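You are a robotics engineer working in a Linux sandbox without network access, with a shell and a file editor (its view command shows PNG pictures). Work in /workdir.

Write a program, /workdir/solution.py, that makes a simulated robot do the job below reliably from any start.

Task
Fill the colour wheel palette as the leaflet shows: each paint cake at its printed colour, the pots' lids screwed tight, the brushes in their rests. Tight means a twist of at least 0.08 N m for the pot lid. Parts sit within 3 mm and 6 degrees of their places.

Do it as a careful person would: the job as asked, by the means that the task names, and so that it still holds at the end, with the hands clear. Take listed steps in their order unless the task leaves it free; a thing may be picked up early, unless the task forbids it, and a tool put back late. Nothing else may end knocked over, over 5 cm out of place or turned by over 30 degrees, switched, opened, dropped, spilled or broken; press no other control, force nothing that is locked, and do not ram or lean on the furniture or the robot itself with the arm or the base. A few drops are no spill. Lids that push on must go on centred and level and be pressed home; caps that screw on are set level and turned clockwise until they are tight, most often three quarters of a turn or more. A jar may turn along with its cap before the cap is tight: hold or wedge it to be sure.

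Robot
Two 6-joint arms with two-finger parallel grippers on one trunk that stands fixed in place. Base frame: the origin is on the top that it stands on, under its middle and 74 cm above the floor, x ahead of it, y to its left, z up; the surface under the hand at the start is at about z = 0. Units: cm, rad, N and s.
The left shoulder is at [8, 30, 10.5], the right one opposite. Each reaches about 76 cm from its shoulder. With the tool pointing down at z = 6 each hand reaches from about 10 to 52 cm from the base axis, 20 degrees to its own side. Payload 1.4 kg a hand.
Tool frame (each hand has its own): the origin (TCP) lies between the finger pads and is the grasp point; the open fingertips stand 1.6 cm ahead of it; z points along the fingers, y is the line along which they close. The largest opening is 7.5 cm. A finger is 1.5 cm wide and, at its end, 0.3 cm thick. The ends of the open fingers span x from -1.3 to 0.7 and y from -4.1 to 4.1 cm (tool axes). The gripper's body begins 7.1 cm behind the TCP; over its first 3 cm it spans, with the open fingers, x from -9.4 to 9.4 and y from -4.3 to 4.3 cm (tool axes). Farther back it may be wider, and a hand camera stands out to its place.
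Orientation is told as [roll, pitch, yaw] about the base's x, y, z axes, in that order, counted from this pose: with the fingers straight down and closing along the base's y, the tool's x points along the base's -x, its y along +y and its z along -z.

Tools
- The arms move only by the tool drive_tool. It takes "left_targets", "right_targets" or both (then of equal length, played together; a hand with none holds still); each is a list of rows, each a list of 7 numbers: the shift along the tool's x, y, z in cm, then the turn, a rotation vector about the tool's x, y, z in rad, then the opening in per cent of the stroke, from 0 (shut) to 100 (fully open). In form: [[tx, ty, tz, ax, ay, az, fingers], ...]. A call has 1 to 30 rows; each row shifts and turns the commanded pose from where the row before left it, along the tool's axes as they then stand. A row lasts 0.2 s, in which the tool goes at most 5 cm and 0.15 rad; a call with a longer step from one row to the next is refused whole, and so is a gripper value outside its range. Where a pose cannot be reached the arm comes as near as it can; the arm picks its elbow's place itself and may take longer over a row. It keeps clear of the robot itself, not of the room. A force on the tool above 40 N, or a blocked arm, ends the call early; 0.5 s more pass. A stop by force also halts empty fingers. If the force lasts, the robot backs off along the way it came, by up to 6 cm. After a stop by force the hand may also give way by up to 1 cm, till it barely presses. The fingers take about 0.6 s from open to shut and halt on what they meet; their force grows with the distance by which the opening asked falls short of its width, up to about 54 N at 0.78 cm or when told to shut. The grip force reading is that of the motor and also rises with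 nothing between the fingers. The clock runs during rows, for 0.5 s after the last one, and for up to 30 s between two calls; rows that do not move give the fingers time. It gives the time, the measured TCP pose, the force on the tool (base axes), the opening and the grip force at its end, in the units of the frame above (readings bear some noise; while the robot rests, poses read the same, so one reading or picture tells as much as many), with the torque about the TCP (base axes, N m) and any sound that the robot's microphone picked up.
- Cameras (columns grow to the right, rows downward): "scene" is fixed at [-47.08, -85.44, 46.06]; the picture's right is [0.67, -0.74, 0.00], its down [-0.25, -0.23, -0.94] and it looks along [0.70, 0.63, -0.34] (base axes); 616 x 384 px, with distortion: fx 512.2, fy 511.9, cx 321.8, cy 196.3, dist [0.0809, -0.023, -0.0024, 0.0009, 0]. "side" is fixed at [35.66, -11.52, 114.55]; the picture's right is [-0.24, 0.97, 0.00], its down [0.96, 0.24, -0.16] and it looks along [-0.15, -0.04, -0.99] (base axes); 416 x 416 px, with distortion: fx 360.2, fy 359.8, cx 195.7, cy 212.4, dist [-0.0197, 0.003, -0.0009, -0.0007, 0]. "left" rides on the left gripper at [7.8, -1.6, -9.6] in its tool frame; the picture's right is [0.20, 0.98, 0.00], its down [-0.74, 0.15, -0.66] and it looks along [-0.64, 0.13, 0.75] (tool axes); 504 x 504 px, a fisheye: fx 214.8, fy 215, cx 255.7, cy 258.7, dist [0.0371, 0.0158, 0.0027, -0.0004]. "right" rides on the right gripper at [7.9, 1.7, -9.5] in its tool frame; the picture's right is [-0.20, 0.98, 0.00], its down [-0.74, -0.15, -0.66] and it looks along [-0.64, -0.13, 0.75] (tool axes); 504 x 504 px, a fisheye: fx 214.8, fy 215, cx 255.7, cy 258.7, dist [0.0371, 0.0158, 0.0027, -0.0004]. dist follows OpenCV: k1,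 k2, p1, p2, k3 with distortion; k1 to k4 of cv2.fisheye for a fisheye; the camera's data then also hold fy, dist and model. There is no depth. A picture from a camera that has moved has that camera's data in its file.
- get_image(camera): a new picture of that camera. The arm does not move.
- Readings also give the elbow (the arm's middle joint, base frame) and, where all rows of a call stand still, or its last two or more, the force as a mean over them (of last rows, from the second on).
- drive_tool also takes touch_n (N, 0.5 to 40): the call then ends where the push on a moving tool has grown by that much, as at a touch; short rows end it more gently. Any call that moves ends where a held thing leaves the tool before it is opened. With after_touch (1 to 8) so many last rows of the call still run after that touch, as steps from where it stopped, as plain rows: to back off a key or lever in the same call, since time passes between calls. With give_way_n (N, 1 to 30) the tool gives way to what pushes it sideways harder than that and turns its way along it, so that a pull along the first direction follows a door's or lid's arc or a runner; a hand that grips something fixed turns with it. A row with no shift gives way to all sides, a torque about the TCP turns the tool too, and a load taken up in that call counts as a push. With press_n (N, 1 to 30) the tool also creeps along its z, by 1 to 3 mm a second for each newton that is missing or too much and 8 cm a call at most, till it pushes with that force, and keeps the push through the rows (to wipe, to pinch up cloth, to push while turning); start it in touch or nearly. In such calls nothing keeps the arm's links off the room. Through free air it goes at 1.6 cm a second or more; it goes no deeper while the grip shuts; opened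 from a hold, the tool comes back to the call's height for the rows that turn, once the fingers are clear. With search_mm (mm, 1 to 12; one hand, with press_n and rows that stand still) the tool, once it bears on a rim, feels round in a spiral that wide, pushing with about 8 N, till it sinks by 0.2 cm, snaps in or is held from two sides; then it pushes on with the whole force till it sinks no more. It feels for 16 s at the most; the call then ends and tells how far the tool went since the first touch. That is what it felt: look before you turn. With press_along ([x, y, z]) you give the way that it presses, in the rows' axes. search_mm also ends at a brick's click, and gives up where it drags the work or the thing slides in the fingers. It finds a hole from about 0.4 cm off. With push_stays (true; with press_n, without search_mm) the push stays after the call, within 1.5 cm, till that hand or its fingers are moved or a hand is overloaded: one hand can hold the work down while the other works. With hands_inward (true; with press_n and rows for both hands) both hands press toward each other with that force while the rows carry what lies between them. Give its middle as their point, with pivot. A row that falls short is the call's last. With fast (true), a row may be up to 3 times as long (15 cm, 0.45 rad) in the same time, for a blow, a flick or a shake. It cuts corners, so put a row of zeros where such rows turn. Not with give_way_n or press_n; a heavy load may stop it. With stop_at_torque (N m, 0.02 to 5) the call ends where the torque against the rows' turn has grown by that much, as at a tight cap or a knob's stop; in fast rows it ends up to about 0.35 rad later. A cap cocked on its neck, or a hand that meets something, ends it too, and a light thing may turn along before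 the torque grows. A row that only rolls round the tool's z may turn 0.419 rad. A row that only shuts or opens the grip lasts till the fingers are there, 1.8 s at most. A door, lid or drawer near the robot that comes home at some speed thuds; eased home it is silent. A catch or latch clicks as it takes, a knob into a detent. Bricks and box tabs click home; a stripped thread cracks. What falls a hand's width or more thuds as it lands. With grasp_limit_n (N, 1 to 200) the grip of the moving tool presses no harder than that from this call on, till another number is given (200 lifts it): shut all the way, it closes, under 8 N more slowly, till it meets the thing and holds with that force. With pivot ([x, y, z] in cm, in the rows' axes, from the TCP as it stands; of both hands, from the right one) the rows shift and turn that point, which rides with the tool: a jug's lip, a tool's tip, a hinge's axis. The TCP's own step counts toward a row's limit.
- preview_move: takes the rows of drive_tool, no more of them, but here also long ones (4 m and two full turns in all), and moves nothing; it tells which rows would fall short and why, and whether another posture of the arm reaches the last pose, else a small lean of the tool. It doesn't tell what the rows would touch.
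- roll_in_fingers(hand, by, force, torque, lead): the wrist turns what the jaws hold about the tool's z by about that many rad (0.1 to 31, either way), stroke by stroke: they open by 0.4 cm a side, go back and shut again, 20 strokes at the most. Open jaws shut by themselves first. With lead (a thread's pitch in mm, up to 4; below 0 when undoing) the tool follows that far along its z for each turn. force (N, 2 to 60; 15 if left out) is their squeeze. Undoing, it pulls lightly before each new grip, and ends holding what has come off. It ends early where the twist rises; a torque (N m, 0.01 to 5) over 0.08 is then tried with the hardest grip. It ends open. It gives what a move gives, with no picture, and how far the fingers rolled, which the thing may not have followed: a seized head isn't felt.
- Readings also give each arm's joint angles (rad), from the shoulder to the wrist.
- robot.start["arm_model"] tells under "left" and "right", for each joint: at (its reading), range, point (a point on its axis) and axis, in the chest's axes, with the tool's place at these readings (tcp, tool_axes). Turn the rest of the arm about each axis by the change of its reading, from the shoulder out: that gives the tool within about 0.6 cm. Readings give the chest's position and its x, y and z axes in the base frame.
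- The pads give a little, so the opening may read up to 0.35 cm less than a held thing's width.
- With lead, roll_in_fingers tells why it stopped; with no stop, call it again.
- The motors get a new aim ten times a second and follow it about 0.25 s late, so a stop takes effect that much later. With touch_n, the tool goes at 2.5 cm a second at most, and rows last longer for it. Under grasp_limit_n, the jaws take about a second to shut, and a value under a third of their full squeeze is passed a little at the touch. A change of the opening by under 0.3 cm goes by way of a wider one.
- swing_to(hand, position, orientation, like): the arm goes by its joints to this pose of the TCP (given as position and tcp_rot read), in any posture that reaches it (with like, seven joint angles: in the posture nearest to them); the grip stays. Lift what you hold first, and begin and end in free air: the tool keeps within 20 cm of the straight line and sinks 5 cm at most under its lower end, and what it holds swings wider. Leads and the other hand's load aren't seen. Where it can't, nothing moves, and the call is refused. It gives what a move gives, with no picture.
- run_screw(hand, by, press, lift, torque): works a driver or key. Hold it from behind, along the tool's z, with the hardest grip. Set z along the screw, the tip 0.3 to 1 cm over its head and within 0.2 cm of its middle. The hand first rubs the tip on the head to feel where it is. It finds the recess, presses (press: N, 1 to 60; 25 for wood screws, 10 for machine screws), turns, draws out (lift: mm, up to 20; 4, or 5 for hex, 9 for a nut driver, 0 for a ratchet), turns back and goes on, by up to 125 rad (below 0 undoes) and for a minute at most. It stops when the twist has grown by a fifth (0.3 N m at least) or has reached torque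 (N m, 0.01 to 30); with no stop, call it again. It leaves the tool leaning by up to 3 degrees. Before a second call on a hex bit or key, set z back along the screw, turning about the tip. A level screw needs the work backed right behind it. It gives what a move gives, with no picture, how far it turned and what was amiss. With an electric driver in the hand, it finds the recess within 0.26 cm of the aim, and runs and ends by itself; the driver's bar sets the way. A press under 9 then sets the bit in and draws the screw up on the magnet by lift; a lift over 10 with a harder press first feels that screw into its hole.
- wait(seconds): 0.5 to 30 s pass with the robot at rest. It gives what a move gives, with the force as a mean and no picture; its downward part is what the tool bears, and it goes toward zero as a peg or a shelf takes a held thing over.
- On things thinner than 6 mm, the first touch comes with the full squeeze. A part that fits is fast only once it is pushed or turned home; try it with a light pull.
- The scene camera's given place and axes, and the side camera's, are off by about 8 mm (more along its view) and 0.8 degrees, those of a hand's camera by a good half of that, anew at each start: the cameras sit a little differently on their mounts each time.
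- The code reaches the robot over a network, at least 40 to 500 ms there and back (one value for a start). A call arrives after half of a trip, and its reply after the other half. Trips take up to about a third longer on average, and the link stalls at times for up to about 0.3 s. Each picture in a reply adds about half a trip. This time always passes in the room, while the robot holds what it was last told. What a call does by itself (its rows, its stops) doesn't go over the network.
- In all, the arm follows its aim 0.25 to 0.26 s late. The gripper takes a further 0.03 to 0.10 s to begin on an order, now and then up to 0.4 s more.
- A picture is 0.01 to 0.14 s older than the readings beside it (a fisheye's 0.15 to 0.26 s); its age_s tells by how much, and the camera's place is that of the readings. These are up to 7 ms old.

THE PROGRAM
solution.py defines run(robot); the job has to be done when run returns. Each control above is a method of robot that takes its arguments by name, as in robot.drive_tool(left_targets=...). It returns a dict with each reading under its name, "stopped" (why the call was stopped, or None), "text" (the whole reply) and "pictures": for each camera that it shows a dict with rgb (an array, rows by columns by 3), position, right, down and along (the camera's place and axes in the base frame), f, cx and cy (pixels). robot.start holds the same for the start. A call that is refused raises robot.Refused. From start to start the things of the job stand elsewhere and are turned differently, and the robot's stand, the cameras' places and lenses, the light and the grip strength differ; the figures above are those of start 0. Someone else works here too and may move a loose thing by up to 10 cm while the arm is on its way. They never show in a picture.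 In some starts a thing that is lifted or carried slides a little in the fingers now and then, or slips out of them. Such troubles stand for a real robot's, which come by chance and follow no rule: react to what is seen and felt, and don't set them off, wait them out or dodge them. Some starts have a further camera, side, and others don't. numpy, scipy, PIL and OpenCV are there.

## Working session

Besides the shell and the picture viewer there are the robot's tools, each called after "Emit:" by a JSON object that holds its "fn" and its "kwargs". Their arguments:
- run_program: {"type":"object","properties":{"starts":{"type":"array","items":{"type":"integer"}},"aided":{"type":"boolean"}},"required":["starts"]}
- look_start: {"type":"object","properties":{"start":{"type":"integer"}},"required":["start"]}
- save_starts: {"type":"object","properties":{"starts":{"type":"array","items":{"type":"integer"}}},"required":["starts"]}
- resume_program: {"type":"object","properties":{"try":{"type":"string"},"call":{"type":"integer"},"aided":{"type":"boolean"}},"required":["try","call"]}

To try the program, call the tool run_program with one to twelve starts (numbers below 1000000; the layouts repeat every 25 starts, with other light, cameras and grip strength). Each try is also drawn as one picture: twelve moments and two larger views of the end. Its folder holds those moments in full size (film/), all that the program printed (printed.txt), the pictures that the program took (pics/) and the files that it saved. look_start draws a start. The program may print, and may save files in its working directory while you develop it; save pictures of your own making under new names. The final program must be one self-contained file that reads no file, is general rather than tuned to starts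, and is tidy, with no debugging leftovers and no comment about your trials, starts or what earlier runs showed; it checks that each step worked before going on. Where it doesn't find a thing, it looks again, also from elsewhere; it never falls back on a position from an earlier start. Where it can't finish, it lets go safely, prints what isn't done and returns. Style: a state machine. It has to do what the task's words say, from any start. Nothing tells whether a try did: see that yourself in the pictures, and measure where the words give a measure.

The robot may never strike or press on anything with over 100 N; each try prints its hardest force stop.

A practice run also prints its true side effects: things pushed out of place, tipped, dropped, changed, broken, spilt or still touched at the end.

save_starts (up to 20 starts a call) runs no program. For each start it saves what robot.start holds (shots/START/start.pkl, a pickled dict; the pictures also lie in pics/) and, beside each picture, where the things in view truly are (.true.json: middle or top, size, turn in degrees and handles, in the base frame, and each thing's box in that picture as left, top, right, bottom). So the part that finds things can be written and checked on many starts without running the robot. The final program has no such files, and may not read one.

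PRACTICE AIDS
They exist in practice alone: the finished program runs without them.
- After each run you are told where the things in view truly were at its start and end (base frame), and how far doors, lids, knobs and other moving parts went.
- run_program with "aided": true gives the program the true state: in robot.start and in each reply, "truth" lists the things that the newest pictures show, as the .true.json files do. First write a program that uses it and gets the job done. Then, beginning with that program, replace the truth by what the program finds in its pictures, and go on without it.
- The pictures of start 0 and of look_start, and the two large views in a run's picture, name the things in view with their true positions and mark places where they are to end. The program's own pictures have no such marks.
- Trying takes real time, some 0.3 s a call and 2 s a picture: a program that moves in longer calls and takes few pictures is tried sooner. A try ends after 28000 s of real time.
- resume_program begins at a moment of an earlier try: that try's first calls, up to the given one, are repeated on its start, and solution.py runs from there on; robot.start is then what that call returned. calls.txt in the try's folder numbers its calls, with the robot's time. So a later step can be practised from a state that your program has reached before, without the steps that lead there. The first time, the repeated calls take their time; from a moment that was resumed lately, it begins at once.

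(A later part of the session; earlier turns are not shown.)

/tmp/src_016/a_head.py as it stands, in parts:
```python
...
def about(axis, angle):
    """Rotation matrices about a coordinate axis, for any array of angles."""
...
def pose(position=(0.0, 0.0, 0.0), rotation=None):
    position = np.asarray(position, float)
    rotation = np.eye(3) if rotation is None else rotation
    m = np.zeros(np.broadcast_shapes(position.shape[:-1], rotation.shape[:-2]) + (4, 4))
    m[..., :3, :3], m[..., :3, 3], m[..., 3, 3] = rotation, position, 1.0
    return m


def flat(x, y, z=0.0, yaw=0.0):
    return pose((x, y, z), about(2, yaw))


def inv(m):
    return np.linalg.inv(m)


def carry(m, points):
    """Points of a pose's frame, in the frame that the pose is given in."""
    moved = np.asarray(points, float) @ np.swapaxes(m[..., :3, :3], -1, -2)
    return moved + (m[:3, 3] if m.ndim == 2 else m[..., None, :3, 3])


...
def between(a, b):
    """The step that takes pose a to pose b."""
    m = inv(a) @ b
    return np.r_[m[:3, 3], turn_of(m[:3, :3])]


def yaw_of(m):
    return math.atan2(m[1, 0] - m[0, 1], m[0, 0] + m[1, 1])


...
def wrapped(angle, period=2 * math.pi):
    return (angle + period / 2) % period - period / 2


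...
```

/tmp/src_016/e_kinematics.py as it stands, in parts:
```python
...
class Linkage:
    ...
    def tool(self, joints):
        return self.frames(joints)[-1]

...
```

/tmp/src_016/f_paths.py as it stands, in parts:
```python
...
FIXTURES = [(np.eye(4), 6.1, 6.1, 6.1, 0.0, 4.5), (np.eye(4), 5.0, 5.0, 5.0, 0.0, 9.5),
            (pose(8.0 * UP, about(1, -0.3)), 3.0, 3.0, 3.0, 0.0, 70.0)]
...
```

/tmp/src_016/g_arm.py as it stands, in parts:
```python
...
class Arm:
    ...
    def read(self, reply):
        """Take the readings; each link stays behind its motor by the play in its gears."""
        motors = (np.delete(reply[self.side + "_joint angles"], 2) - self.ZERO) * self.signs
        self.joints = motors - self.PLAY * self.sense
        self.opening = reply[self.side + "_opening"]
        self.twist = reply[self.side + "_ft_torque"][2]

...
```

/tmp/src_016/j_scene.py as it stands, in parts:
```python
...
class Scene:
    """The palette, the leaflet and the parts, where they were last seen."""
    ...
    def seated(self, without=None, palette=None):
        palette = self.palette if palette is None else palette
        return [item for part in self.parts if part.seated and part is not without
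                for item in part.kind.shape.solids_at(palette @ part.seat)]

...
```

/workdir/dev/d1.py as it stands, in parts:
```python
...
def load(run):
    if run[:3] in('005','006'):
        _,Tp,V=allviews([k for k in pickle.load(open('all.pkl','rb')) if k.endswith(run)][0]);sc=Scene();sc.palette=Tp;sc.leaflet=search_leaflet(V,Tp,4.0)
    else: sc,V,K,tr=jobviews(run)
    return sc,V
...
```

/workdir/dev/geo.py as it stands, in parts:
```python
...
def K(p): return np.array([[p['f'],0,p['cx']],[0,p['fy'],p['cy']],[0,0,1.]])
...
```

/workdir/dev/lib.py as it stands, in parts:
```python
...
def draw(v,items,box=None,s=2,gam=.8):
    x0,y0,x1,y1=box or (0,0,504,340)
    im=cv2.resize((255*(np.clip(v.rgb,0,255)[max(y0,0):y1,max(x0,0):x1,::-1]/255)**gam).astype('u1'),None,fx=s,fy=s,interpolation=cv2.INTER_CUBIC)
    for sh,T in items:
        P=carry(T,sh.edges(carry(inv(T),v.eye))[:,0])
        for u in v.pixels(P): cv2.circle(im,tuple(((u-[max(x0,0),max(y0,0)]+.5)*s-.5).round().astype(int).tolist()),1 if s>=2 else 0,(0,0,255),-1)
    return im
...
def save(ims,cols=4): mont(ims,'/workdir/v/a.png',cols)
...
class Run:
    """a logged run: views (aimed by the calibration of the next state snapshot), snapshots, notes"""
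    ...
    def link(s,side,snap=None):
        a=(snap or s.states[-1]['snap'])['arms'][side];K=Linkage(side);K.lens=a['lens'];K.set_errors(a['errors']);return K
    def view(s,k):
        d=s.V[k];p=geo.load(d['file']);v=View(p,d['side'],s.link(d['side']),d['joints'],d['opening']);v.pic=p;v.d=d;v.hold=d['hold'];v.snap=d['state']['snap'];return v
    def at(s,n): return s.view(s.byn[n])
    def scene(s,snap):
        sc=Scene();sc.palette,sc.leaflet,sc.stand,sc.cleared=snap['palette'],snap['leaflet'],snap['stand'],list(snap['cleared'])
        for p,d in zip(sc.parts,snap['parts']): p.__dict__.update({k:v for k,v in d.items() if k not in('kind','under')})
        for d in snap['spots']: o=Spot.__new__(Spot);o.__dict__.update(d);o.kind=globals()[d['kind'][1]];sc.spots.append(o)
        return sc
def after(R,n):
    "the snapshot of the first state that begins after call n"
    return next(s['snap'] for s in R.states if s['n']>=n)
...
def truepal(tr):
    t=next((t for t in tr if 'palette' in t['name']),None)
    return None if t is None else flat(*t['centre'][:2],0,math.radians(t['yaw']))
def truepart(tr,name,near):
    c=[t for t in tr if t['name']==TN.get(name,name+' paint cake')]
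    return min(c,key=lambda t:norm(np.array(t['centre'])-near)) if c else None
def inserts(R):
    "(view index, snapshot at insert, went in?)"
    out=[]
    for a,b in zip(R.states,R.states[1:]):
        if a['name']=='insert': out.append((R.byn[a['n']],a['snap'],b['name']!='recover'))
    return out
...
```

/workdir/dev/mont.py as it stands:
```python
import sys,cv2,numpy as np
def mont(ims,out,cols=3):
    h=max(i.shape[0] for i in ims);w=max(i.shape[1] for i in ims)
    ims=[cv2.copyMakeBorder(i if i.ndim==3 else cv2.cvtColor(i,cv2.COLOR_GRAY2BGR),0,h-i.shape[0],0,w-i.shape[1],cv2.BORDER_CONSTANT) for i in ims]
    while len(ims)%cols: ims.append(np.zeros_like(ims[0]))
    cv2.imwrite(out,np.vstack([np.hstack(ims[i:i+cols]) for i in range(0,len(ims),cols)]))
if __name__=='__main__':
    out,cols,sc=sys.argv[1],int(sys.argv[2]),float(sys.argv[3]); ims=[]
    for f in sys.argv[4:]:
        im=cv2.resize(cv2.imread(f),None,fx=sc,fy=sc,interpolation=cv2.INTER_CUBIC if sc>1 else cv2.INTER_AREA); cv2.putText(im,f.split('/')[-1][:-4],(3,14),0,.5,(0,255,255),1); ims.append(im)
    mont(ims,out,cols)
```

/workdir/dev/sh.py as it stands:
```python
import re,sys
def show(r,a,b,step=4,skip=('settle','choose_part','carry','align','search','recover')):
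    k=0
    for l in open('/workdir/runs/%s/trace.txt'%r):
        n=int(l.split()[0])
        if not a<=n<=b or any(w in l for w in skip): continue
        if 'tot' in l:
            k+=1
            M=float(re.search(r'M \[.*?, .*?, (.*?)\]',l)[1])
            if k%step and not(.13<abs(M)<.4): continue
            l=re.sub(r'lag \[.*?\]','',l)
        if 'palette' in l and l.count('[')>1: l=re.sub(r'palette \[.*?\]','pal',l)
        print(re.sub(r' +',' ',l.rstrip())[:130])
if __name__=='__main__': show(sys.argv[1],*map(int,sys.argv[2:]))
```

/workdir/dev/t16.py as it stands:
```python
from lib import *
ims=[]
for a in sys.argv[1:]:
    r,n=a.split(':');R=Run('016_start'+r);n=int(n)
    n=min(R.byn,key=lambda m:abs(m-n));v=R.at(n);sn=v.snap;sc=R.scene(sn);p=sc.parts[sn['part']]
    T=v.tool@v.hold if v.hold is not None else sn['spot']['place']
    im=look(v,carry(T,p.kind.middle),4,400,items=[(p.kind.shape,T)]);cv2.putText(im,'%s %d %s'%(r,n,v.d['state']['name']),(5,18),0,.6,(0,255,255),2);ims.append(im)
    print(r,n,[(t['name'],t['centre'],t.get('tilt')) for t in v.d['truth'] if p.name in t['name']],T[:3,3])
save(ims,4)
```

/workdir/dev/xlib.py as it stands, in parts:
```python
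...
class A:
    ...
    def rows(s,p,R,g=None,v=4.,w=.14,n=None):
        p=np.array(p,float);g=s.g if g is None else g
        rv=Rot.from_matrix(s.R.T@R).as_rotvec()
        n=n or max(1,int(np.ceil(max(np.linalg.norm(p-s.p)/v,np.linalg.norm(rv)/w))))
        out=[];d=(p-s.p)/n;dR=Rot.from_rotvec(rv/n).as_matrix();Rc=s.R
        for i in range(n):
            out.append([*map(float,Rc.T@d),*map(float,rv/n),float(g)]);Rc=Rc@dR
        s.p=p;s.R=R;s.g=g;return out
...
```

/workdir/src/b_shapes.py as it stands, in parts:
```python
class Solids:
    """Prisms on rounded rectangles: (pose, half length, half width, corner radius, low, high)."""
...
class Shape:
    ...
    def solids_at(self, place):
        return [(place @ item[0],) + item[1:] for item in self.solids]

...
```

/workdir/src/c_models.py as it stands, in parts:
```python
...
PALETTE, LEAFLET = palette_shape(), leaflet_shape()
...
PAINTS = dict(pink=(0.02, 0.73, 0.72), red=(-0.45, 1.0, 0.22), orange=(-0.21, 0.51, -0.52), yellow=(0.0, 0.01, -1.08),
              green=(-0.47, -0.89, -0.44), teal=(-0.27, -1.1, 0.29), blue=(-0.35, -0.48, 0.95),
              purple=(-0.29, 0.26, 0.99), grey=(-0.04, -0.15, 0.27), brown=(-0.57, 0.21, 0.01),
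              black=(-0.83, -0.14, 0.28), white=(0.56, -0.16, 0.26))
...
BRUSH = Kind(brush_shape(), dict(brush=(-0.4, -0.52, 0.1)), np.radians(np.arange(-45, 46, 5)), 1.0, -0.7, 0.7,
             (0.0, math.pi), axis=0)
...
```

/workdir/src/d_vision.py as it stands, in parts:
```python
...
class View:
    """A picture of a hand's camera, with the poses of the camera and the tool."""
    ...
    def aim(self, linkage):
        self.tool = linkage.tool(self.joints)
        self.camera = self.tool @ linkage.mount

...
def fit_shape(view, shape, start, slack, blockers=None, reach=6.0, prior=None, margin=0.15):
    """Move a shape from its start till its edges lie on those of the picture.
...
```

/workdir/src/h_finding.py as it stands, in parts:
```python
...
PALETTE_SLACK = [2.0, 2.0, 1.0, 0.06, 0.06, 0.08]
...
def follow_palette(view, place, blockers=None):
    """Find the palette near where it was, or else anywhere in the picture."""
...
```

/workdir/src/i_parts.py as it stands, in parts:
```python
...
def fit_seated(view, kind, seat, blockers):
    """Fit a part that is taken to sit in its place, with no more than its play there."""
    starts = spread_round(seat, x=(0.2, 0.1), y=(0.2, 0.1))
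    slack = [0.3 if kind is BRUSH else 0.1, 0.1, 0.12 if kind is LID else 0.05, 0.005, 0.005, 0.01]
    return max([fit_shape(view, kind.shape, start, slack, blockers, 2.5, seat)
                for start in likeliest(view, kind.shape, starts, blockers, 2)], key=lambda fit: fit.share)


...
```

View /workdir/v/a.png

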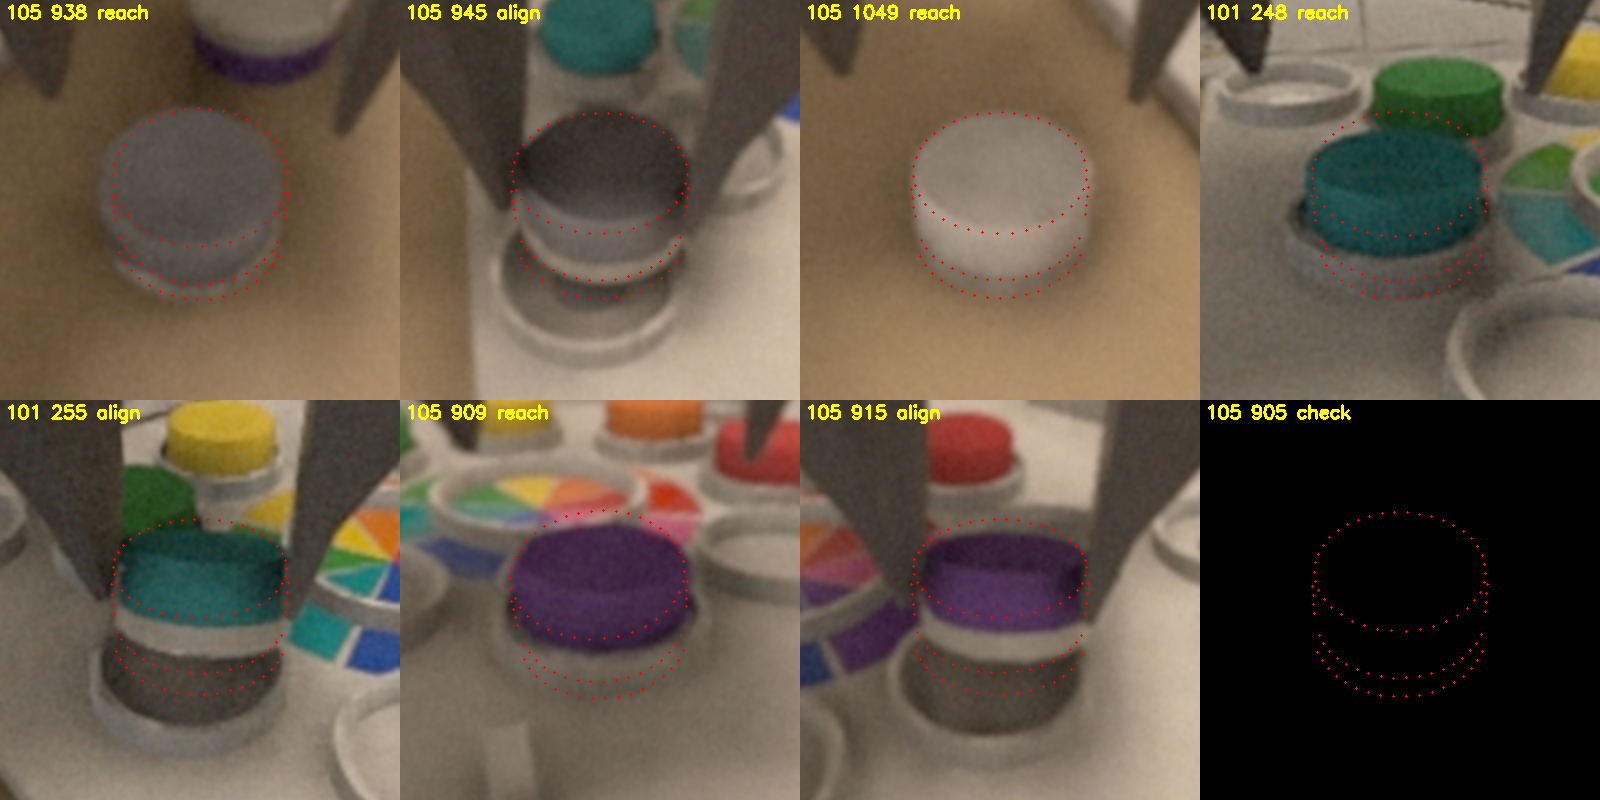

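```bash
cd /workdir/dev && cat > t17.py <<'E'
from lib import *
R=Run('016_start105')
for n in (1053,1054,1055,1056):
    nm,kw,r=R.calls[n];print(n,nm,r.get('left_position'),r.get('left_opening'),r.get('text','')[:330].replace('\n',' '))
last=None
for d in R.V:
    for t in d['truth']:
        if d['n']>900 and t['name'].split()[0] in('white','purple') and (t['name'],t['centre'],t['tilt'])not in (last or []):
            last=(last or [])+[(t['name'],t['centre'],t['tilt'])];print(d['n'],last[-1])
E
python t17.py | head -40; cd ..; for r in runs/016*; do ls $r | tr '\n' ' '; break; done
```

```text
1053 drive_tool [37.17, 10.51, 5.75] 3.39 time_s: 1647.8 left_position: [37.17, 10.51, 5.75] left_tcp_rot: [0.018, -0.398, -0.506] left_wrist_force: [0.2, -0.1, -2.2] left_ft_torque: [0.01, -0.03, -0.04] left_opening: 3.39 left_gripper_force: 33.9 left_joint angles: [0.571, 0.199, 0.0, 1.883, 0.661, 1.614, 0.059] left_elbow: [12.1, 26.09, 36.4] right_position: [14.98, -
1054 preview_move None None every row is in reach
1055 drive_tool [29.18, 2.21, 5.85] 0.0 time_s: 1650.8 left_position: [29.18, 2.21, 5.85] left_tcp_rot: [0.026, -0.388, -0.742] left_wrist_force: [0.2, 0.6, 0.4] left_mean force: [-0.21, 0.3, 1.53] left_ft_torque: [0.01, -0.02, -0.01] left_opening: 0.0 left_gripper_force: 14.3 left_joint angles: [0.897, 0.19, 0.0, 1.885, 0.686, 1.655, 0.145] left_elbow: [10.4, 24.49, 
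1056 drive_tool [29.36, 2.01, 8.14] 0.0 time_s: 1652.3 left_position: [29.36, 2.01, 8.14] left_tcp_rot: [0.026, -0.396, -0.74] left_wrist_force: [0.7, 0.6, -2.9] left_ft_torque: [-0.03, -0.02, -0.05] left_opening: 0.0 left_gripper_force: 14.6 left_joint angles: [0.895, 0.175, 0.0, 1.815, 0.764, 1.656, 0.145] left_elbow: [10.1, 24.88, 36.51] right_position: [14.98, -44
901 ('purple paint cake', [30.4, -6.1, 3.0], 4)
901 ('white paint cake', [37.6, 10.5, 0.9], 0)
905 ('purple paint cake', [30.5, -6.1, 2.1], 0)
915 ('purple paint cake', [30.8, -7.1, 3.2], 18)
918 ('purple paint cake', [30.0, -5.7, 3.9], 1)
922 ('purple paint cake', [29.7, -5.7, 3.6], 1)
926 ('purple paint cake', [29.8, -5.7, 3.6], 1)
930 ('purple paint cake', [29.9, -5.6, 3.8], 1)
938 ('purple paint cake', [16.7, -2.6, 0.9], 180)
1060 ('white paint cake', [32.5, 2.8, 2.9], 36)
1168 ('white paint cake', [32.5, 2.8, 2.9], 35)
1177 ('purple paint cake', [47.3, 1.9, 2.9], 179)
1180 ('purple paint cake', [21.0, 19.9, 2.6], 168)
1186 ('purple paint cake', [21.1, 20.0, 0.9], 180)
1192 ('purple paint cake', [47.1, 1.8, 3.4], 179)
1195 ('purple paint cake', [20.8, 20.0, 2.9], 170)
1201 ('purple paint cake', [21.3, 20.2, 0.9], 180)
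1209 ('purple paint cake', [47.1, 1.6, 3.2], 178)
1214 ('purple paint cake', [47.1, 1.9, 3.2], 168)
1219 ('purple paint cake', [47.1, 2.0, 3.1], 169)
1224 ('purple paint cake', [47.1, 1.9, 3.4], 170)
1229 ('purple paint cake', [47.1, 1.9, 3.1], 169)
1233 ('purple paint cake', [47.0, 1.6, 3.1], 169)
1236 ('purple paint cake', [20.5, 20.5, 2.2], 168)
1242 ('purple paint cake', [19.7, 20.9, 0.9], 180)
1251 ('purple paint cake', [47.2, 1.8, 3.6], 175)
1256 ('purple paint cake', [46.5, 2.1, 3.1], 167)
1261 ('purple paint cake', [47.1, 1.9, 3.1], 171)
1261 ('white paint cake', [32.5, 2.8, 2.9], 34)
1264 ('purple paint cake', [46.7, 2.3, 4.5], 170)
1268 ('purple paint cake', [47.6, 1.2, 5.9], 174)
1271 ('purple paint cake', [22.8, 20.0, 5.1], 171)
1275 ('purple paint cake', [21.5, 22.8, 4.9], 171)
1279 ('purple paint cake', [21.3, 22.7, 5.0], 171)
1283 ('purple paint cake', [21.3, 22.8, 5.0], 171)
1287 ('purple paint cake', [21.1, 22.9, 5.0], 171)
calls.txt film film.png log.pkl pics printed.txt solution.py trace.txt 
```

```bash
cd /workdir/dev && cat > mkchk.py <<'E'
from lib import *
from multiprocessing import Pool
def one(name):
    R=Run(name);out=[]
    for k,d in enumerate(R.V):
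        st=d['state']['name']
        if st not in('check','inspect'): continue
        v=R.view(k);sn=v.snap;sc=R.scene(sn);load=[]
        if sn['part'] is not None:
            p=sc.parts[sn['part']];load=p.kind.shape.solids_at(sn['local']@p.seat)
        f=follow_palette(v,sc.palette,Solids(sc.seated()+FIXTURES+load))
        if f is None: f=fit_shape(v,PALETTE,sc.palette,PALETTE_SLACK,Solids(sc.seated()+FIXTURES+load),6.0)
        del v.pic,v.snap,v.d
        out.append(dict(run=name[-3:],n=d['n'],st=st,v=v.__dict__,P=f.place,part=sn['part'],seated=[q.seated for q in sc.parts],turn=sn['move']['turn'],truth=d['truth']))
    return out
if __name__=='__main__':
    names=[x.split('/')[-1] for x in sorted(glob.glob('/workdir/runs/%s*'%sys.argv[1]))]
    with Pool(2) as P: res=sum(P.map(one,names),[])
    for r in res: r['v']['rgb']=r['v']['rgb'].astype('f2')
    pickle.dump(res,open('/tmp/chk_%s.pkl'%sys.argv[1],'wb'));print(len(res))
E
python mkchk.py 016 && cat > t18.py <<'E'
from lib import *
D=pickle.load(open('/tmp/chk_016.pkl','rb'))
def mk(r):
    v=View.__new__(View);v.__dict__.update(r['v']);v.rgb=v.rgb.astype('f4');sc=Scene();sc.palette=r['P']
    for q,s in zip(sc.parts,r['seated']): q.seated=s
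    return v,sc
if __name__=='__main__':
  rng=np.random.default_rng(0);rows=[]
  for r in D:
    if r['st']!='check': continue
    v,sc=mk(r);p=sc.parts[r['part']];seat=r['P']@p.seat@r['turn']
    B=Solids(sc.seated()+PALETTE.solids_at(r['P'])*(p.kind is not BRUSH))
    f=fit_seated(v,p.kind,seat,B);t=truepart(r['truth'],p.name,seat[:3,3])
    bad=[]
    for way in np.arange(4)*math.pi/2+rng.uniform(0,1.5):
        rr=p.kind.width/2;W=flat(0,0,0,way)
        A=W@flat(rr+.25,0)@pose(rotation=about(1,-p.kind.rim/2/rr))@flat(-rr,0)@flat(0,0,0)
        A=W@flat(-rr+.35,0)@pose(rotation=about(1,-p.kind.rim/2/rr))@flat(rr,0)@inv(W)
        g=fit_seated(v,p.kind,seat@inv(A),B if 0 else Solids(sc.seated()+PALETTE.solids_at(seat@inv(A)@inv(seat)@r['P'])*(p.kind is not BRUSH)));bad.append((g.share,g.merit))
    rows.append((r['run'],r['n'],p.name,f.share,f.merit,f.count,between(seat,f.place),None if t is None else (t['centre'][2],t['tilt']),np.array(bad)))
  pickle.dump(rows,open('/tmp/t18.pkl','wb'))
  for nm,sel in dict(colour=list(PAINTS)[:8],dark=['grey','brown','black'],white=['white'],dish=['dish'],sponge=['sponge'],brush=['brush'],pot=['pot'],lid=['lid']).items():
    S=[x for x in rows if x[2] in sel];a=np.array([x[3:5] for x in S]);b=np.concatenate([x[8] for x in S])
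    print(nm,len(S),'share',np.percentile(a[:,0],[0,10,50]),'merit',np.percentile(a[:,1],[0,10,50]),'| bad share',np.percentile(b[:,0],[50,75,90]),'merit',np.percentile(b[:,1],[50,75,90]))
  print([(x[:3],x[7],round(x[3],2)) for x in rows if x[7] and (x[7][1]>2 or x[7][0] not in(2.1,2.2,3.7))])
E
python t18.py
```

```text
326
colour 152 share [0.549 0.703 0.802] merit [0.452 0.566 0.641] | bad share [0.521 0.615 0.668] merit [0.377 0.462 0.497]
dark 45 share [0.662 0.71  0.807] merit [0.442 0.512 0.61 ] | bad share [0.615 0.683 0.749] merit [0.38  0.46  0.497]
white 22 share [0.682 0.733 0.831] merit [0.484 0.516 0.574] | bad share [0.478 0.577 0.619] merit [0.3   0.383 0.449]
dish 10 share [0.756 0.778 0.835] merit [0.615 0.617 0.678] | bad share [0.58  0.608 0.646] merit [0.466 0.52  0.547]
sponge 9 share [0.845 0.861 0.914] merit [0.693 0.719 0.788] | bad share [0.603 0.695 0.765] merit [0.474 0.519 0.658]
brush 17 share [0.72  0.741 0.88 ] merit [0.514 0.554 0.633] | bad share [0.465 0.597 0.679] merit [0.277 0.413 0.484]
pot 22 share [0.488 0.76  0.857] merit [0.326 0.603 0.665] | bad share [0.505 0.539 0.576] merit [0.301 0.355 0.402]
lid 19 share [0.75  0.772 0.825] merit [0.54  0.619 0.648] | bad share [0.564 0.595 0.623] merit [0.394 0.417 0.439]
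[(('102', 777, 'pot'), (4.1, 15), np.float64(0.53)), (('111', 973, 'pot'), (4.1, 15), np.float64(0.49))]
```

```bash
cd /workdir/dev && cat t5.py; cat > t19.py <<'E'
from lib import *
for name in sorted(glob.glob('/workdir/runs/016*')):
    R=Run(name.split('/')[-1])
    for k,sn,ok in inserts(R):
        p=R.scene(sn).parts[sn['part']]
        if p.name!='pot': continue
        d=R.V[k];tr=d['truth'];P=truepal(tr)
        if P is None: continue
        seat=P@p.seat;t=truepart(tr,'pot',seat[:3,3])
        if t is None: continue
        side=d['side'];K=R.link(side,sn);tool=K.tool(sn['arms'][side]['joints']);est=inv(sn['local']@p.seat)@tool@sn['arms'][side]['hold']
        tl=inv(sn['local']@p.seat)@tool
        print(name[-3:],d['n'],ok,'true',carry(inv(seat),t['centre']).round(2),'yaw',round(wrapped(t['yaw']-math.degrees(yaw_of(P)),90)),'tilt',t['tilt'],'est',est[:3,3].round(2),round(wrapped(math.degrees(yaw_of(est)),90),1),'toolx',tl[:3,0].round(1))
E
python t19.py
```

```text
from lib import *
for r in sys.argv[1:]:
    R=Run('016_start'+r);s=''
    for k,sn,ok in inserts(R):
        d=R.V[k];sc=R.scene(sn);p=sc.parts[sn['part']];a=sn['arms'][sn['arm']];T=R.link(sn['arm'],sn).tool(a['joints'])@a['hold']
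        est=carry(inv(sn['local']@p.seat)@T,p.kind.middle*0+UP*p.kind.height/2);P=truepal(d['truth']);t=truepart(d['truth'],p.name,T[:3,3])
        if t is None or P is None: continue
        tru=carry(inv(P@p.seat),t['centre']);cam=inv(P)[:3,:3]@(R.link(sn['arm'],sn).tool(a['joints']))[:3,:3]
        fw=unit(cam[:,0]*(1,1,0));sd=np.cross(UP,fw);e=tru-est
        if not ok or norm(e[:2])>.17: print(r,d['n'],p.name,sn['arm'],'ok' if ok else 'MISS','err tocam %.2f side %.2f z %.2f'%(e@fw,e@sd,e[2]),'true',tru[:2],'tilt',t['tilt'],'pitch %d'%math.degrees(math.asin(cam[2,0])))
100 859 True true [0.06 0.09 4.3 ] yaw -2 tilt 1 est [-0.07  0.1   1.74] 0.2 toolx [ 1.   0.  -0.2]
100 928 True true [-0.01  0.09  4.1 ] yaw 1 tilt 1 est [0.03 0.17 1.66] -0.1 toolx [-0.  -1.  -0.2]
101 854 True true [-0.03 -0.1   4.3 ] yaw -1 tilt 1 est [-0.03 -0.01  1.74] -0.2 toolx [ 1.  -0.  -0.2]
101 873 True true [ 0.04 -0.01  4.1 ] yaw -1 tilt 2 est [ 0.01 -0.    1.73] 0.2 toolx [ 0.  -1.  -0.2]
102 743 True true [ 0.08 -0.01  4.2 ] yaw -1 tilt 1 est [ 0.05 -0.03  1.65] -0.4 toolx [ 0.  -0.9 -0.3]
102 771 True true [ 0.   -0.49  4.4 ] yaw -3 tilt 11 est [ 0.01 -0.01  1.6 ] -0.4 toolx [ 0.  -0.7 -0.7]
102 793 True true [0.02 0.08 4.  ] yaw 0 tilt 1 est [0.   0.01 1.5 ] -0.2 toolx [-0.  -1.  -0.2]
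103 780 True true [ 0.  -0.1  4.2] yaw 1 tilt 1 est [-0.05 -0.01  1.61] 0.3 toolx [ 1.   0.  -0.2]
103 814 True true [0.1 0.1 4.2] yaw 0 tilt 1 est [0.06 0.12 1.74] -0.5 toolx [-0.  -1.  -0.1]
104 857 True true [0.  0.1 4.2] yaw -1 tilt 1 est [0.   0.06 1.64] -1.1 toolx [ 1.  -0.  -0.2]
104 878 True true [0.  0.1 4.2] yaw -2 tilt 1 est [0.01 0.06 1.71] -0.7 toolx [-0.  -1.  -0.2]
107 835 True true [0.  0.  4.2] yaw 1 tilt 0 est [-0.03  0.02  1.68] 0.2 toolx [ 1.   0.  -0.2]
107 854 True true [0.  0.1 4.1] yaw 0 tilt 0 est [0.02 0.12 1.67] -0.0 toolx [ 0.  -1.  -0.2]
108 947 True true [0.  0.1 4.2] yaw 2 tilt 1 est [-0.1   0.1   1.64] 0.3 toolx [ 1.   0.  -0.2]
108 974 True true [ 0.  -0.   4.2] yaw 1 tilt 0 est [-0.    0.05  1.75] 0.7 toolx [ 0.  -1.  -0.2]
111 943 True true [0.08 0.04 4.1 ] yaw 0 tilt 1 est [0.03 0.14 1.62] 0.1 toolx [ 0.  -0.9 -0.3]
111 968 True true [-0.13 -0.72  4.4 ] yaw -2 tilt 14 est [0.02 0.05 1.64] 0.5 toolx [ 0.1 -0.7 -0.7]
111 990 False true [ 0.01 -0.01  4.1 ] yaw 4 tilt 1 est [0.04 0.11 1.62] 0.3 toolx [-0.  -1.  -0.2]
111 1013 False true [ 0.01 -0.15  4.  ] yaw 3 tilt 0 est [0.04 0.04 1.58] 0.6 toolx [-0.  -1.  -0.2]
111 1032 False true [ 0.01 -0.15  4.1 ] yaw 1 tilt 1 est [ 0.05 -0.02  1.67] 0.2 toolx [-0.  -1.  -0.2]
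111 1058 False true [0.08 0.06 4.1 ] yaw -4 tilt 2 est [-0.01  0.17  1.67] -0.3 toolx [-0.  -1.  -0.2]
111 1069 False true [ 0.01 -0.15  4.1 ] yaw -3 tilt 1 est [-0.07 -0.06  1.67] -0.2 toolx [ 0.  -1.  -0.2]
111 1080 True true [ 0.15 -0.01  4.3 ] yaw -2 tilt 1 est [0.07 0.09 1.86] 0.0 toolx [ 0.  -1.  -0.2]
119 788 True true [0.23 0.06 4.4 ] yaw 0 tilt 0 est [0.03 0.15 1.88] -0.0 toolx [ 1.   0.  -0.2]
119 815 True true [-0.02 -0.07  4.2 ] yaw -1 tilt 1 est [-0.05  0.04  1.66] -0.0 toolx [ 0.  -1.  -0.2]
120 1768 True true [-0.01  0.03  4.2 ] yaw 0 tilt 1 est [ 0.06 -0.04  1.59] -0.3 toolx [-0.   1.  -0.2]
120 1787 True true [-0.01  0.12  4.2 ] yaw 1 tilt 1 est [ 0.01 -0.07  1.62] 0.2 toolx [-0.   1.  -0.2]
```

```bash
cd /workdir/dev && python sh.py 016_start102 750 778; python sh.py 016_start111 950 974;  python t16.py 102:755 102:762 102:771 111:955 111:962 111:968 111:990 111:1058
```

```text
751 1383 grasp pot right
757 1394 opening 4.38 [-0.099 0. 0.067 0. 0. 0. ]
760 1398 load [ 0.046 0.031 -0.041 0.004 0.037 -0.004]
760 1398 pal [-0.338 0.16 1.893 0.011 0.048 -0.002]
764 1402 load [-0.265 0.024 -0.245 0.012 0.184 -0.006]
764 1402 pal [-0.242 0.042 1.2 0.017 0.218 -0. ]
764 1402 rethink pot right
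767 1405 load [ 0.049 0.001 -0.004 0.002 0. -0.001]
767 1405 pal [-0.422 0.267 1.736 0.009 0.013 0. ]
771 1409 load [ 0.005 0.004 0.001 0.001 -0. -0.001]
771 1409 pal [-0.012 -0.008 1.604 0.009 -0.002 -0.006]
771 1409 insert pot right
774 1415 release pot right
776 1418 check pot right
777 1418 palette [ 0.078 0.056 0.145 0.004 -0.006 -0.002]
777 1418 !! Setback('it does not sit in its place')
777 1418 verdict pot 0.57 92 [-0.3 -0.03 -0.03 -0. -0.01 -0. ] 0.83 [ 0.28 -0.03 0.46 0. -0.26 -0.01]
778 1421 plan pot right final True cost 1.7 pitch 10 [ 45.116 -24.349 3.628]
778 1421 reach pot right
950 1725 grasp pot right
956 1738 opening 4.44 [0.749 0. 0.44 0. 0. 0. ]
959 1742 load [-0.02 -0.074 -0.143 0.013 0.034 -0.004]
959 1742 pal [0.264 0.113 1.957 0.01 0.041 0. ]
959 1742 rethink pot right
962 1746 load [-0.089 0.02 -0.391 0.023 0.175 -0.007]
962 1746 pal [-0.329 0.143 1.672 0.025 0.189 -0.007]
966 1751 load [ 0.028 0.031 0.01 0.006 -0.004 -0.002]
966 1751 pal [ 0.009 0.087 1.715 -0.006 -0.023 -0.008]
968 1754 load [ 0.01 0.025 -0.004 0.005 0. -0.001]
968 1754 pal [ 0.048 -0.024 1.638 -0.021 -0.027 0.009]
968 1754 insert pot right
970 1758 release pot right
972 1762 check pot right
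973 1762 palette [ 0.022 0.078 0.191 0.012 -0.003 0.004]
973 1762 !! Setback('it does not sit in its place')
973 1762 verdict pot 0.5 79 [-0.2 -0.16 -0.09 0. -0.01 -0.01] 0.83 [ 0.2 0.1 0.51 0.01 -0.26 0.02]
974 1765 plan pot right final True cost 1.7 pitch 10 [ 47.924 -16.637 3.706]
974 1765 reach pot right
102 751 [('water pot', [49.9, -19.1, 3.7], 0), ('water pot', [56.4, -37.3, 2.5], 0)] [ 57.227 -36.49    0.   ]
102 760 [('water pot', [49.9, -19.1, 3.7], 0), ('water pot', [44.2, -25.0, 5.6], 2)] [ 44.783 -24.297   3.289]
102 771 [('water pot', [49.9, -19.1, 3.7], 0), ('water pot', [44.2, -25.2, 5.6], 11)] [ 45.146 -24.19    2.891]
111 959 [('water pot', [52.8, -11.2, 3.7], 0), ('water pot', [47.2, -16.4, 5.7], 2)] [ 48.073 -16.24    3.464]
111 962 [('water pot', [52.8, -11.2, 3.7], 0), ('water pot', [46.7, -16.8, 5.8], 3)] [ 47.745 -16.658   3.431]
111 968 [('water pot', [52.8, -11.2, 3.7], 0), ('water pot', [46.6, -17.0, 5.6], 14)] [ 48.149 -16.583   3.007]
111 990 [('water pot', [52.8, -11.2, 3.7], 0), ('water pot', [47.2, -16.6, 5.3], 1)] [ 47.89  -16.545   2.815]
111 1058 [('water pot', [52.8, -11.2, 3.7], 0), ('water pot', [47.3, -16.6, 5.3], 2)] [ 48.084 -16.503   3.004]
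```

View /workdir/v/a.png

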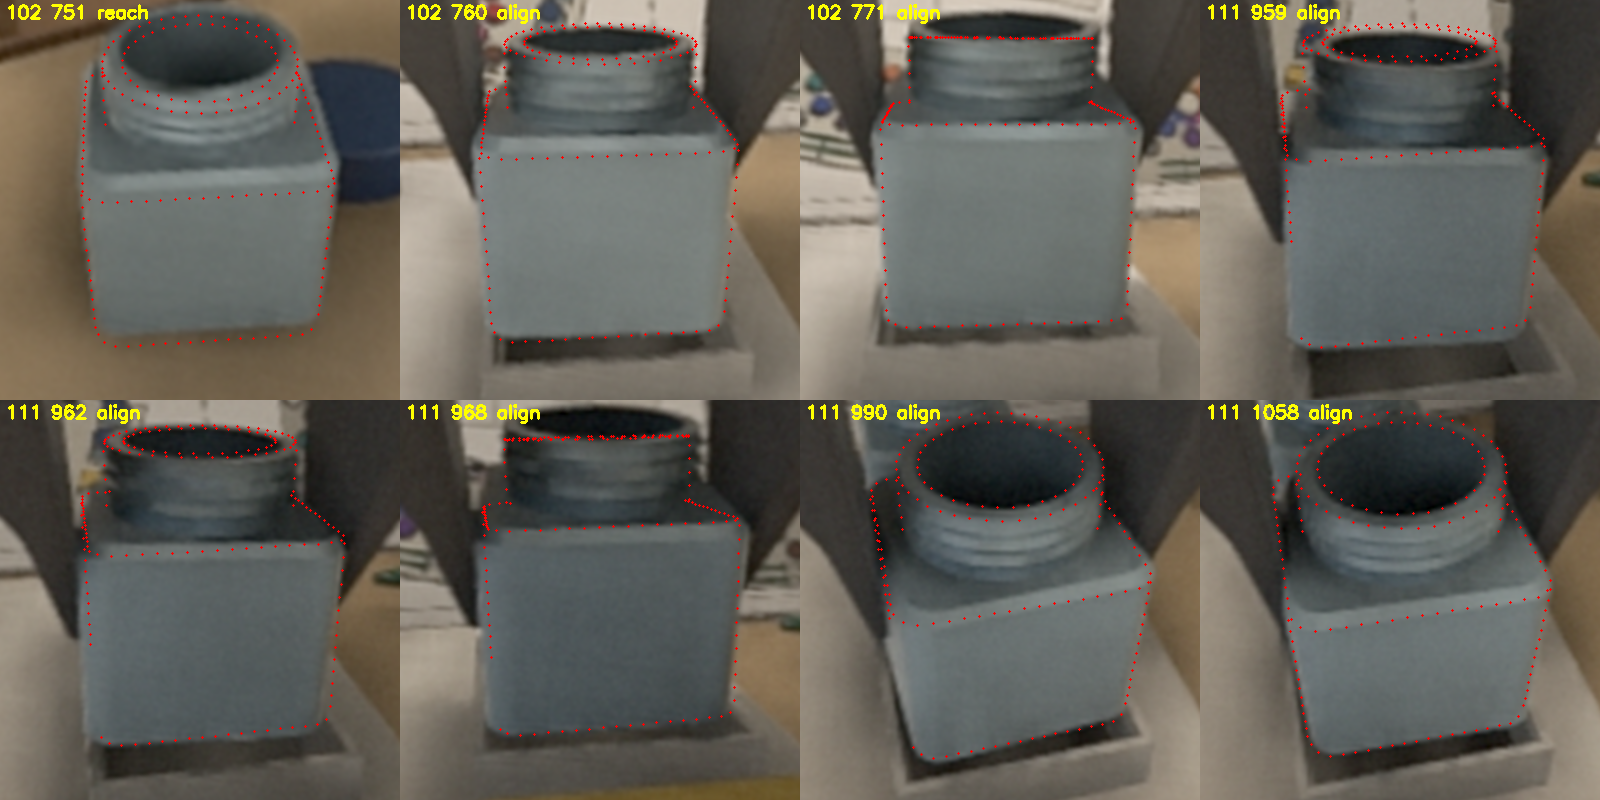

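```bash
cd /workdir/dev && cat > t20.py <<'E'
from lib import *
ims=[]
for a in sys.argv[1:]:
    r,n=a.split(':');R=Run('016_start'+r);v=R.at(int(n));sn=v.snap;sc=R.scene(sn);p=sc.parts[sn['part']];nx=after(R,int(n))
    T=v.tool@nx['arms'][v.side]['hold'];B=Solids(sc.seated()+FIXTURES+p.kind.shape.solids_at(T))
    f=follow_palette(v,sc.palette,B);g=fit_shape(v,p.kind.shape,T,[.2,.2,.2,.03,.03,.1],None,2.5,margin=-.05)
    print(a,f.share,f.count,between(nx['local'],f.place),between(T,g.place),g.share,between(inv(sn['move']['grip']),nx['arms'][v.side]['hold']))
    ims.append(draw(v,[(PALETTE,nx['local']),(p.kind.shape,T)],(0,0,504,400),1.8))
save(ims,2)
E
python t20.py 111:990 111:1058
```

```text
111:990 0.8323225079374608 253.6055019524328 [-0.004 -0.004  0.    -0.     0.    -0.   ] [-0.017  0.007 -0.006 -0.003 -0.     0.04 ] 0.7544987146529563 [ 0.085 -0.029  0.094  0.002  0.038  0.006]
111:1058 0.8078952740191117 285.1281287092891 [-0.006  0.006 -0.013  0.001 -0.001 -0.001] [-0.021 -0.108  0.014 -0.026 -0.003 -0.037] 0.8151041666666666 [-0.072  0.043  0.126 -0.01   0.017 -0.007]
```

View /workdir/v/a.png

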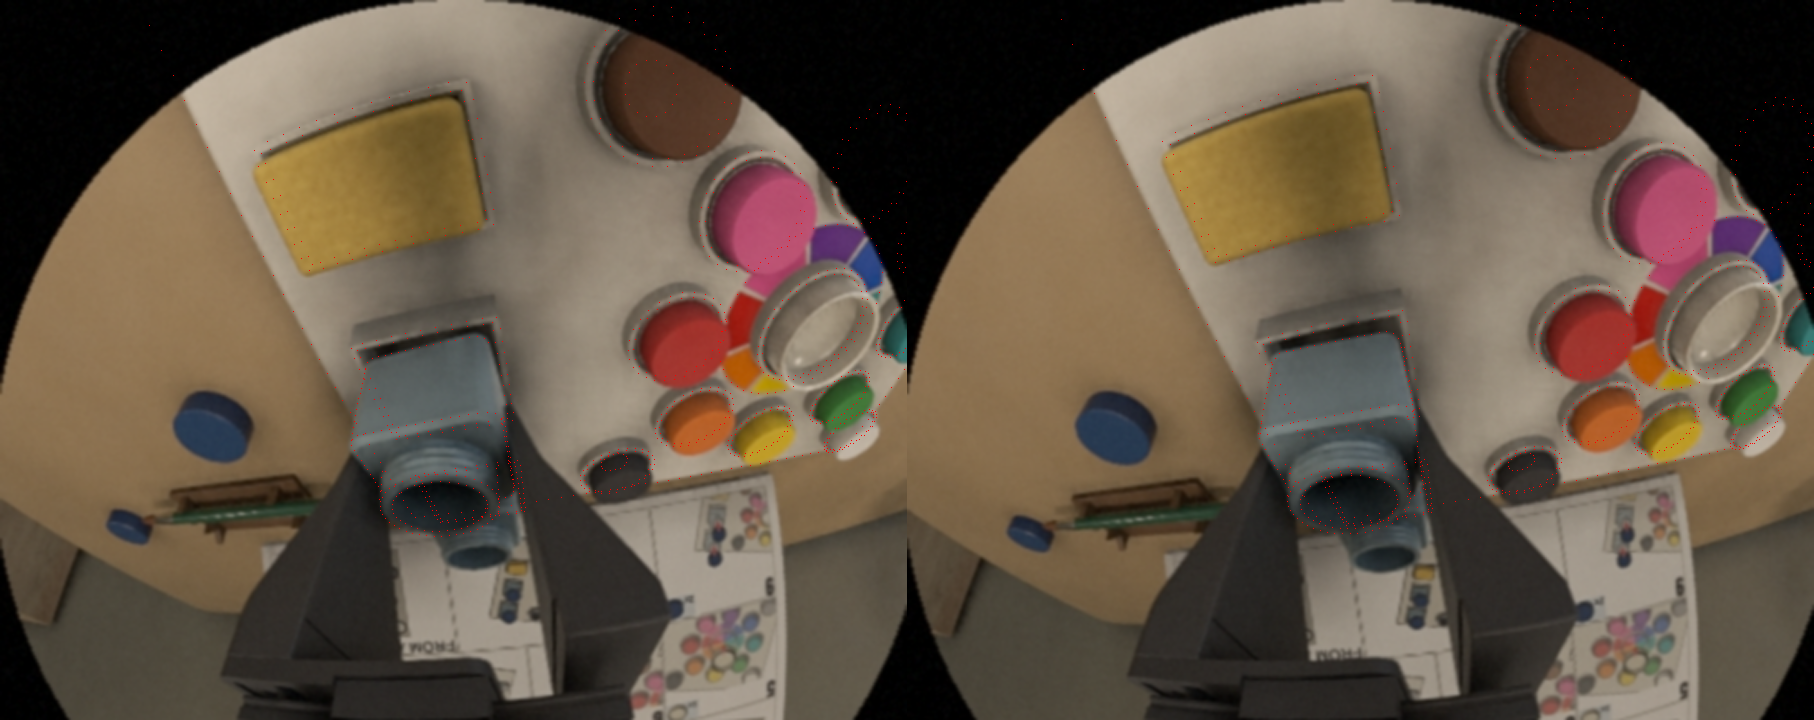

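```bash
cd /workdir/dev && cat > t21.py <<'E'
from lib import *
R=Run('016_start106');print(open(R.dir+'/printed.txt').read()[:400])
ims=[]
for k,d in enumerate(R.V[:24]):
    v=R.view(k);sn=v.snap
    if sn['palette'] is None: continue
    v.aim(R.link(v.side,sn));t=time.time()
    f=follow_palette(v,sn['palette'])
    print(k,v.side,d['state']['name'],f and (round(f.share,2),round(f.count),between(sn['palette'],f.place)),round(time.time()-t,1))
    if v.side=='left' and len(ims)<6: ims.append(draw(v,[(PALETTE,f.place if f else sn['palette'])],(0,0,504,400),1.3))
save(ims,3)
E
python t21.py
```

```text
looking round: the left camera does not make out the palette
looking round: the left camera does not make out the palette
looking round: the left camera does not make out the palette
looking round: the left camera does not make out the palette
looking round: the left camera does not make out the palette
looking round: the left camera does not make out the palette
looking round: the left camera doe
1 right calibrate (np.float64(0.78), 511, array([ 0.044, -0.124, -0.882,  0.012,  0.014, -0.003])) 0.0
2 right calibrate (np.float64(0.85), 615, array([ 1.393, -0.292, -0.863,  0.01 , -0.035, -0.007])) 0.3
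3 right calibrate (np.float64(0.88), 616, array([ 1.298,  0.12 , -0.259,  0.013, -0.016, -0.005])) 0.3
4 right calibrate (np.float64(0.86), 620, array([ 1.473, -0.42 , -1.225,  0.019, -0.029, -0.003])) 0.4
5 right calibrate (np.float64(0.82), 506, array([ 0.127, -0.524, -0.826, -0.002,  0.004, -0.005])) 0.0
6 left calibrate (np.float64(0.67), 451, array([ 1.832,  0.641,  1.135,  0.111, -0.015, -0.034])) 0.4
7 left calibrate (np.float64(0.65), 349, array([ 1.948,  0.864,  1.108,  0.104, -0.017, -0.032])) 0.3
8 left calibrate None 1.3
9 left calibrate None 1.2
10 left calibrate None 1.1
11 left calibrate None 1.1
12 left calibrate None 0.9
13 left calibrate (np.float64(0.79), 491, array([ 1.539,  1.416,  0.144,  0.11 , -0.011, -0.036])) 0.3
14 left calibrate None 0.9
15 left calibrate (np.float64(0.65), 371, array([ 1.319,  1.372,  0.766,  0.108, -0.004, -0.045])) 0.3
16 left calibrate (np.float64(0.82), 474, array([ 1.569,  0.978,  0.835,  0.098, -0.007, -0.038])) 0.3
17 left calibrate (np.float64(0.71), 452, array([ 2.664,  0.807,  2.314,  0.091, -0.037, -0.035])) 0.7
18 left calibrate (np.float64(0.7), 452, array([ 3.02 ,  1.215,  2.643,  0.093, -0.051, -0.031])) 0.7
19 left calibrate None 1.0
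20 left calibrate None 1.0
21 left calibrate None 0.9
22 left calibrate None 0.9
23 left calibrate (np.float64(0.63), 363, array([ 1.265,  1.477,  0.778,  0.107, -0.004, -0.043])) 0.3
```

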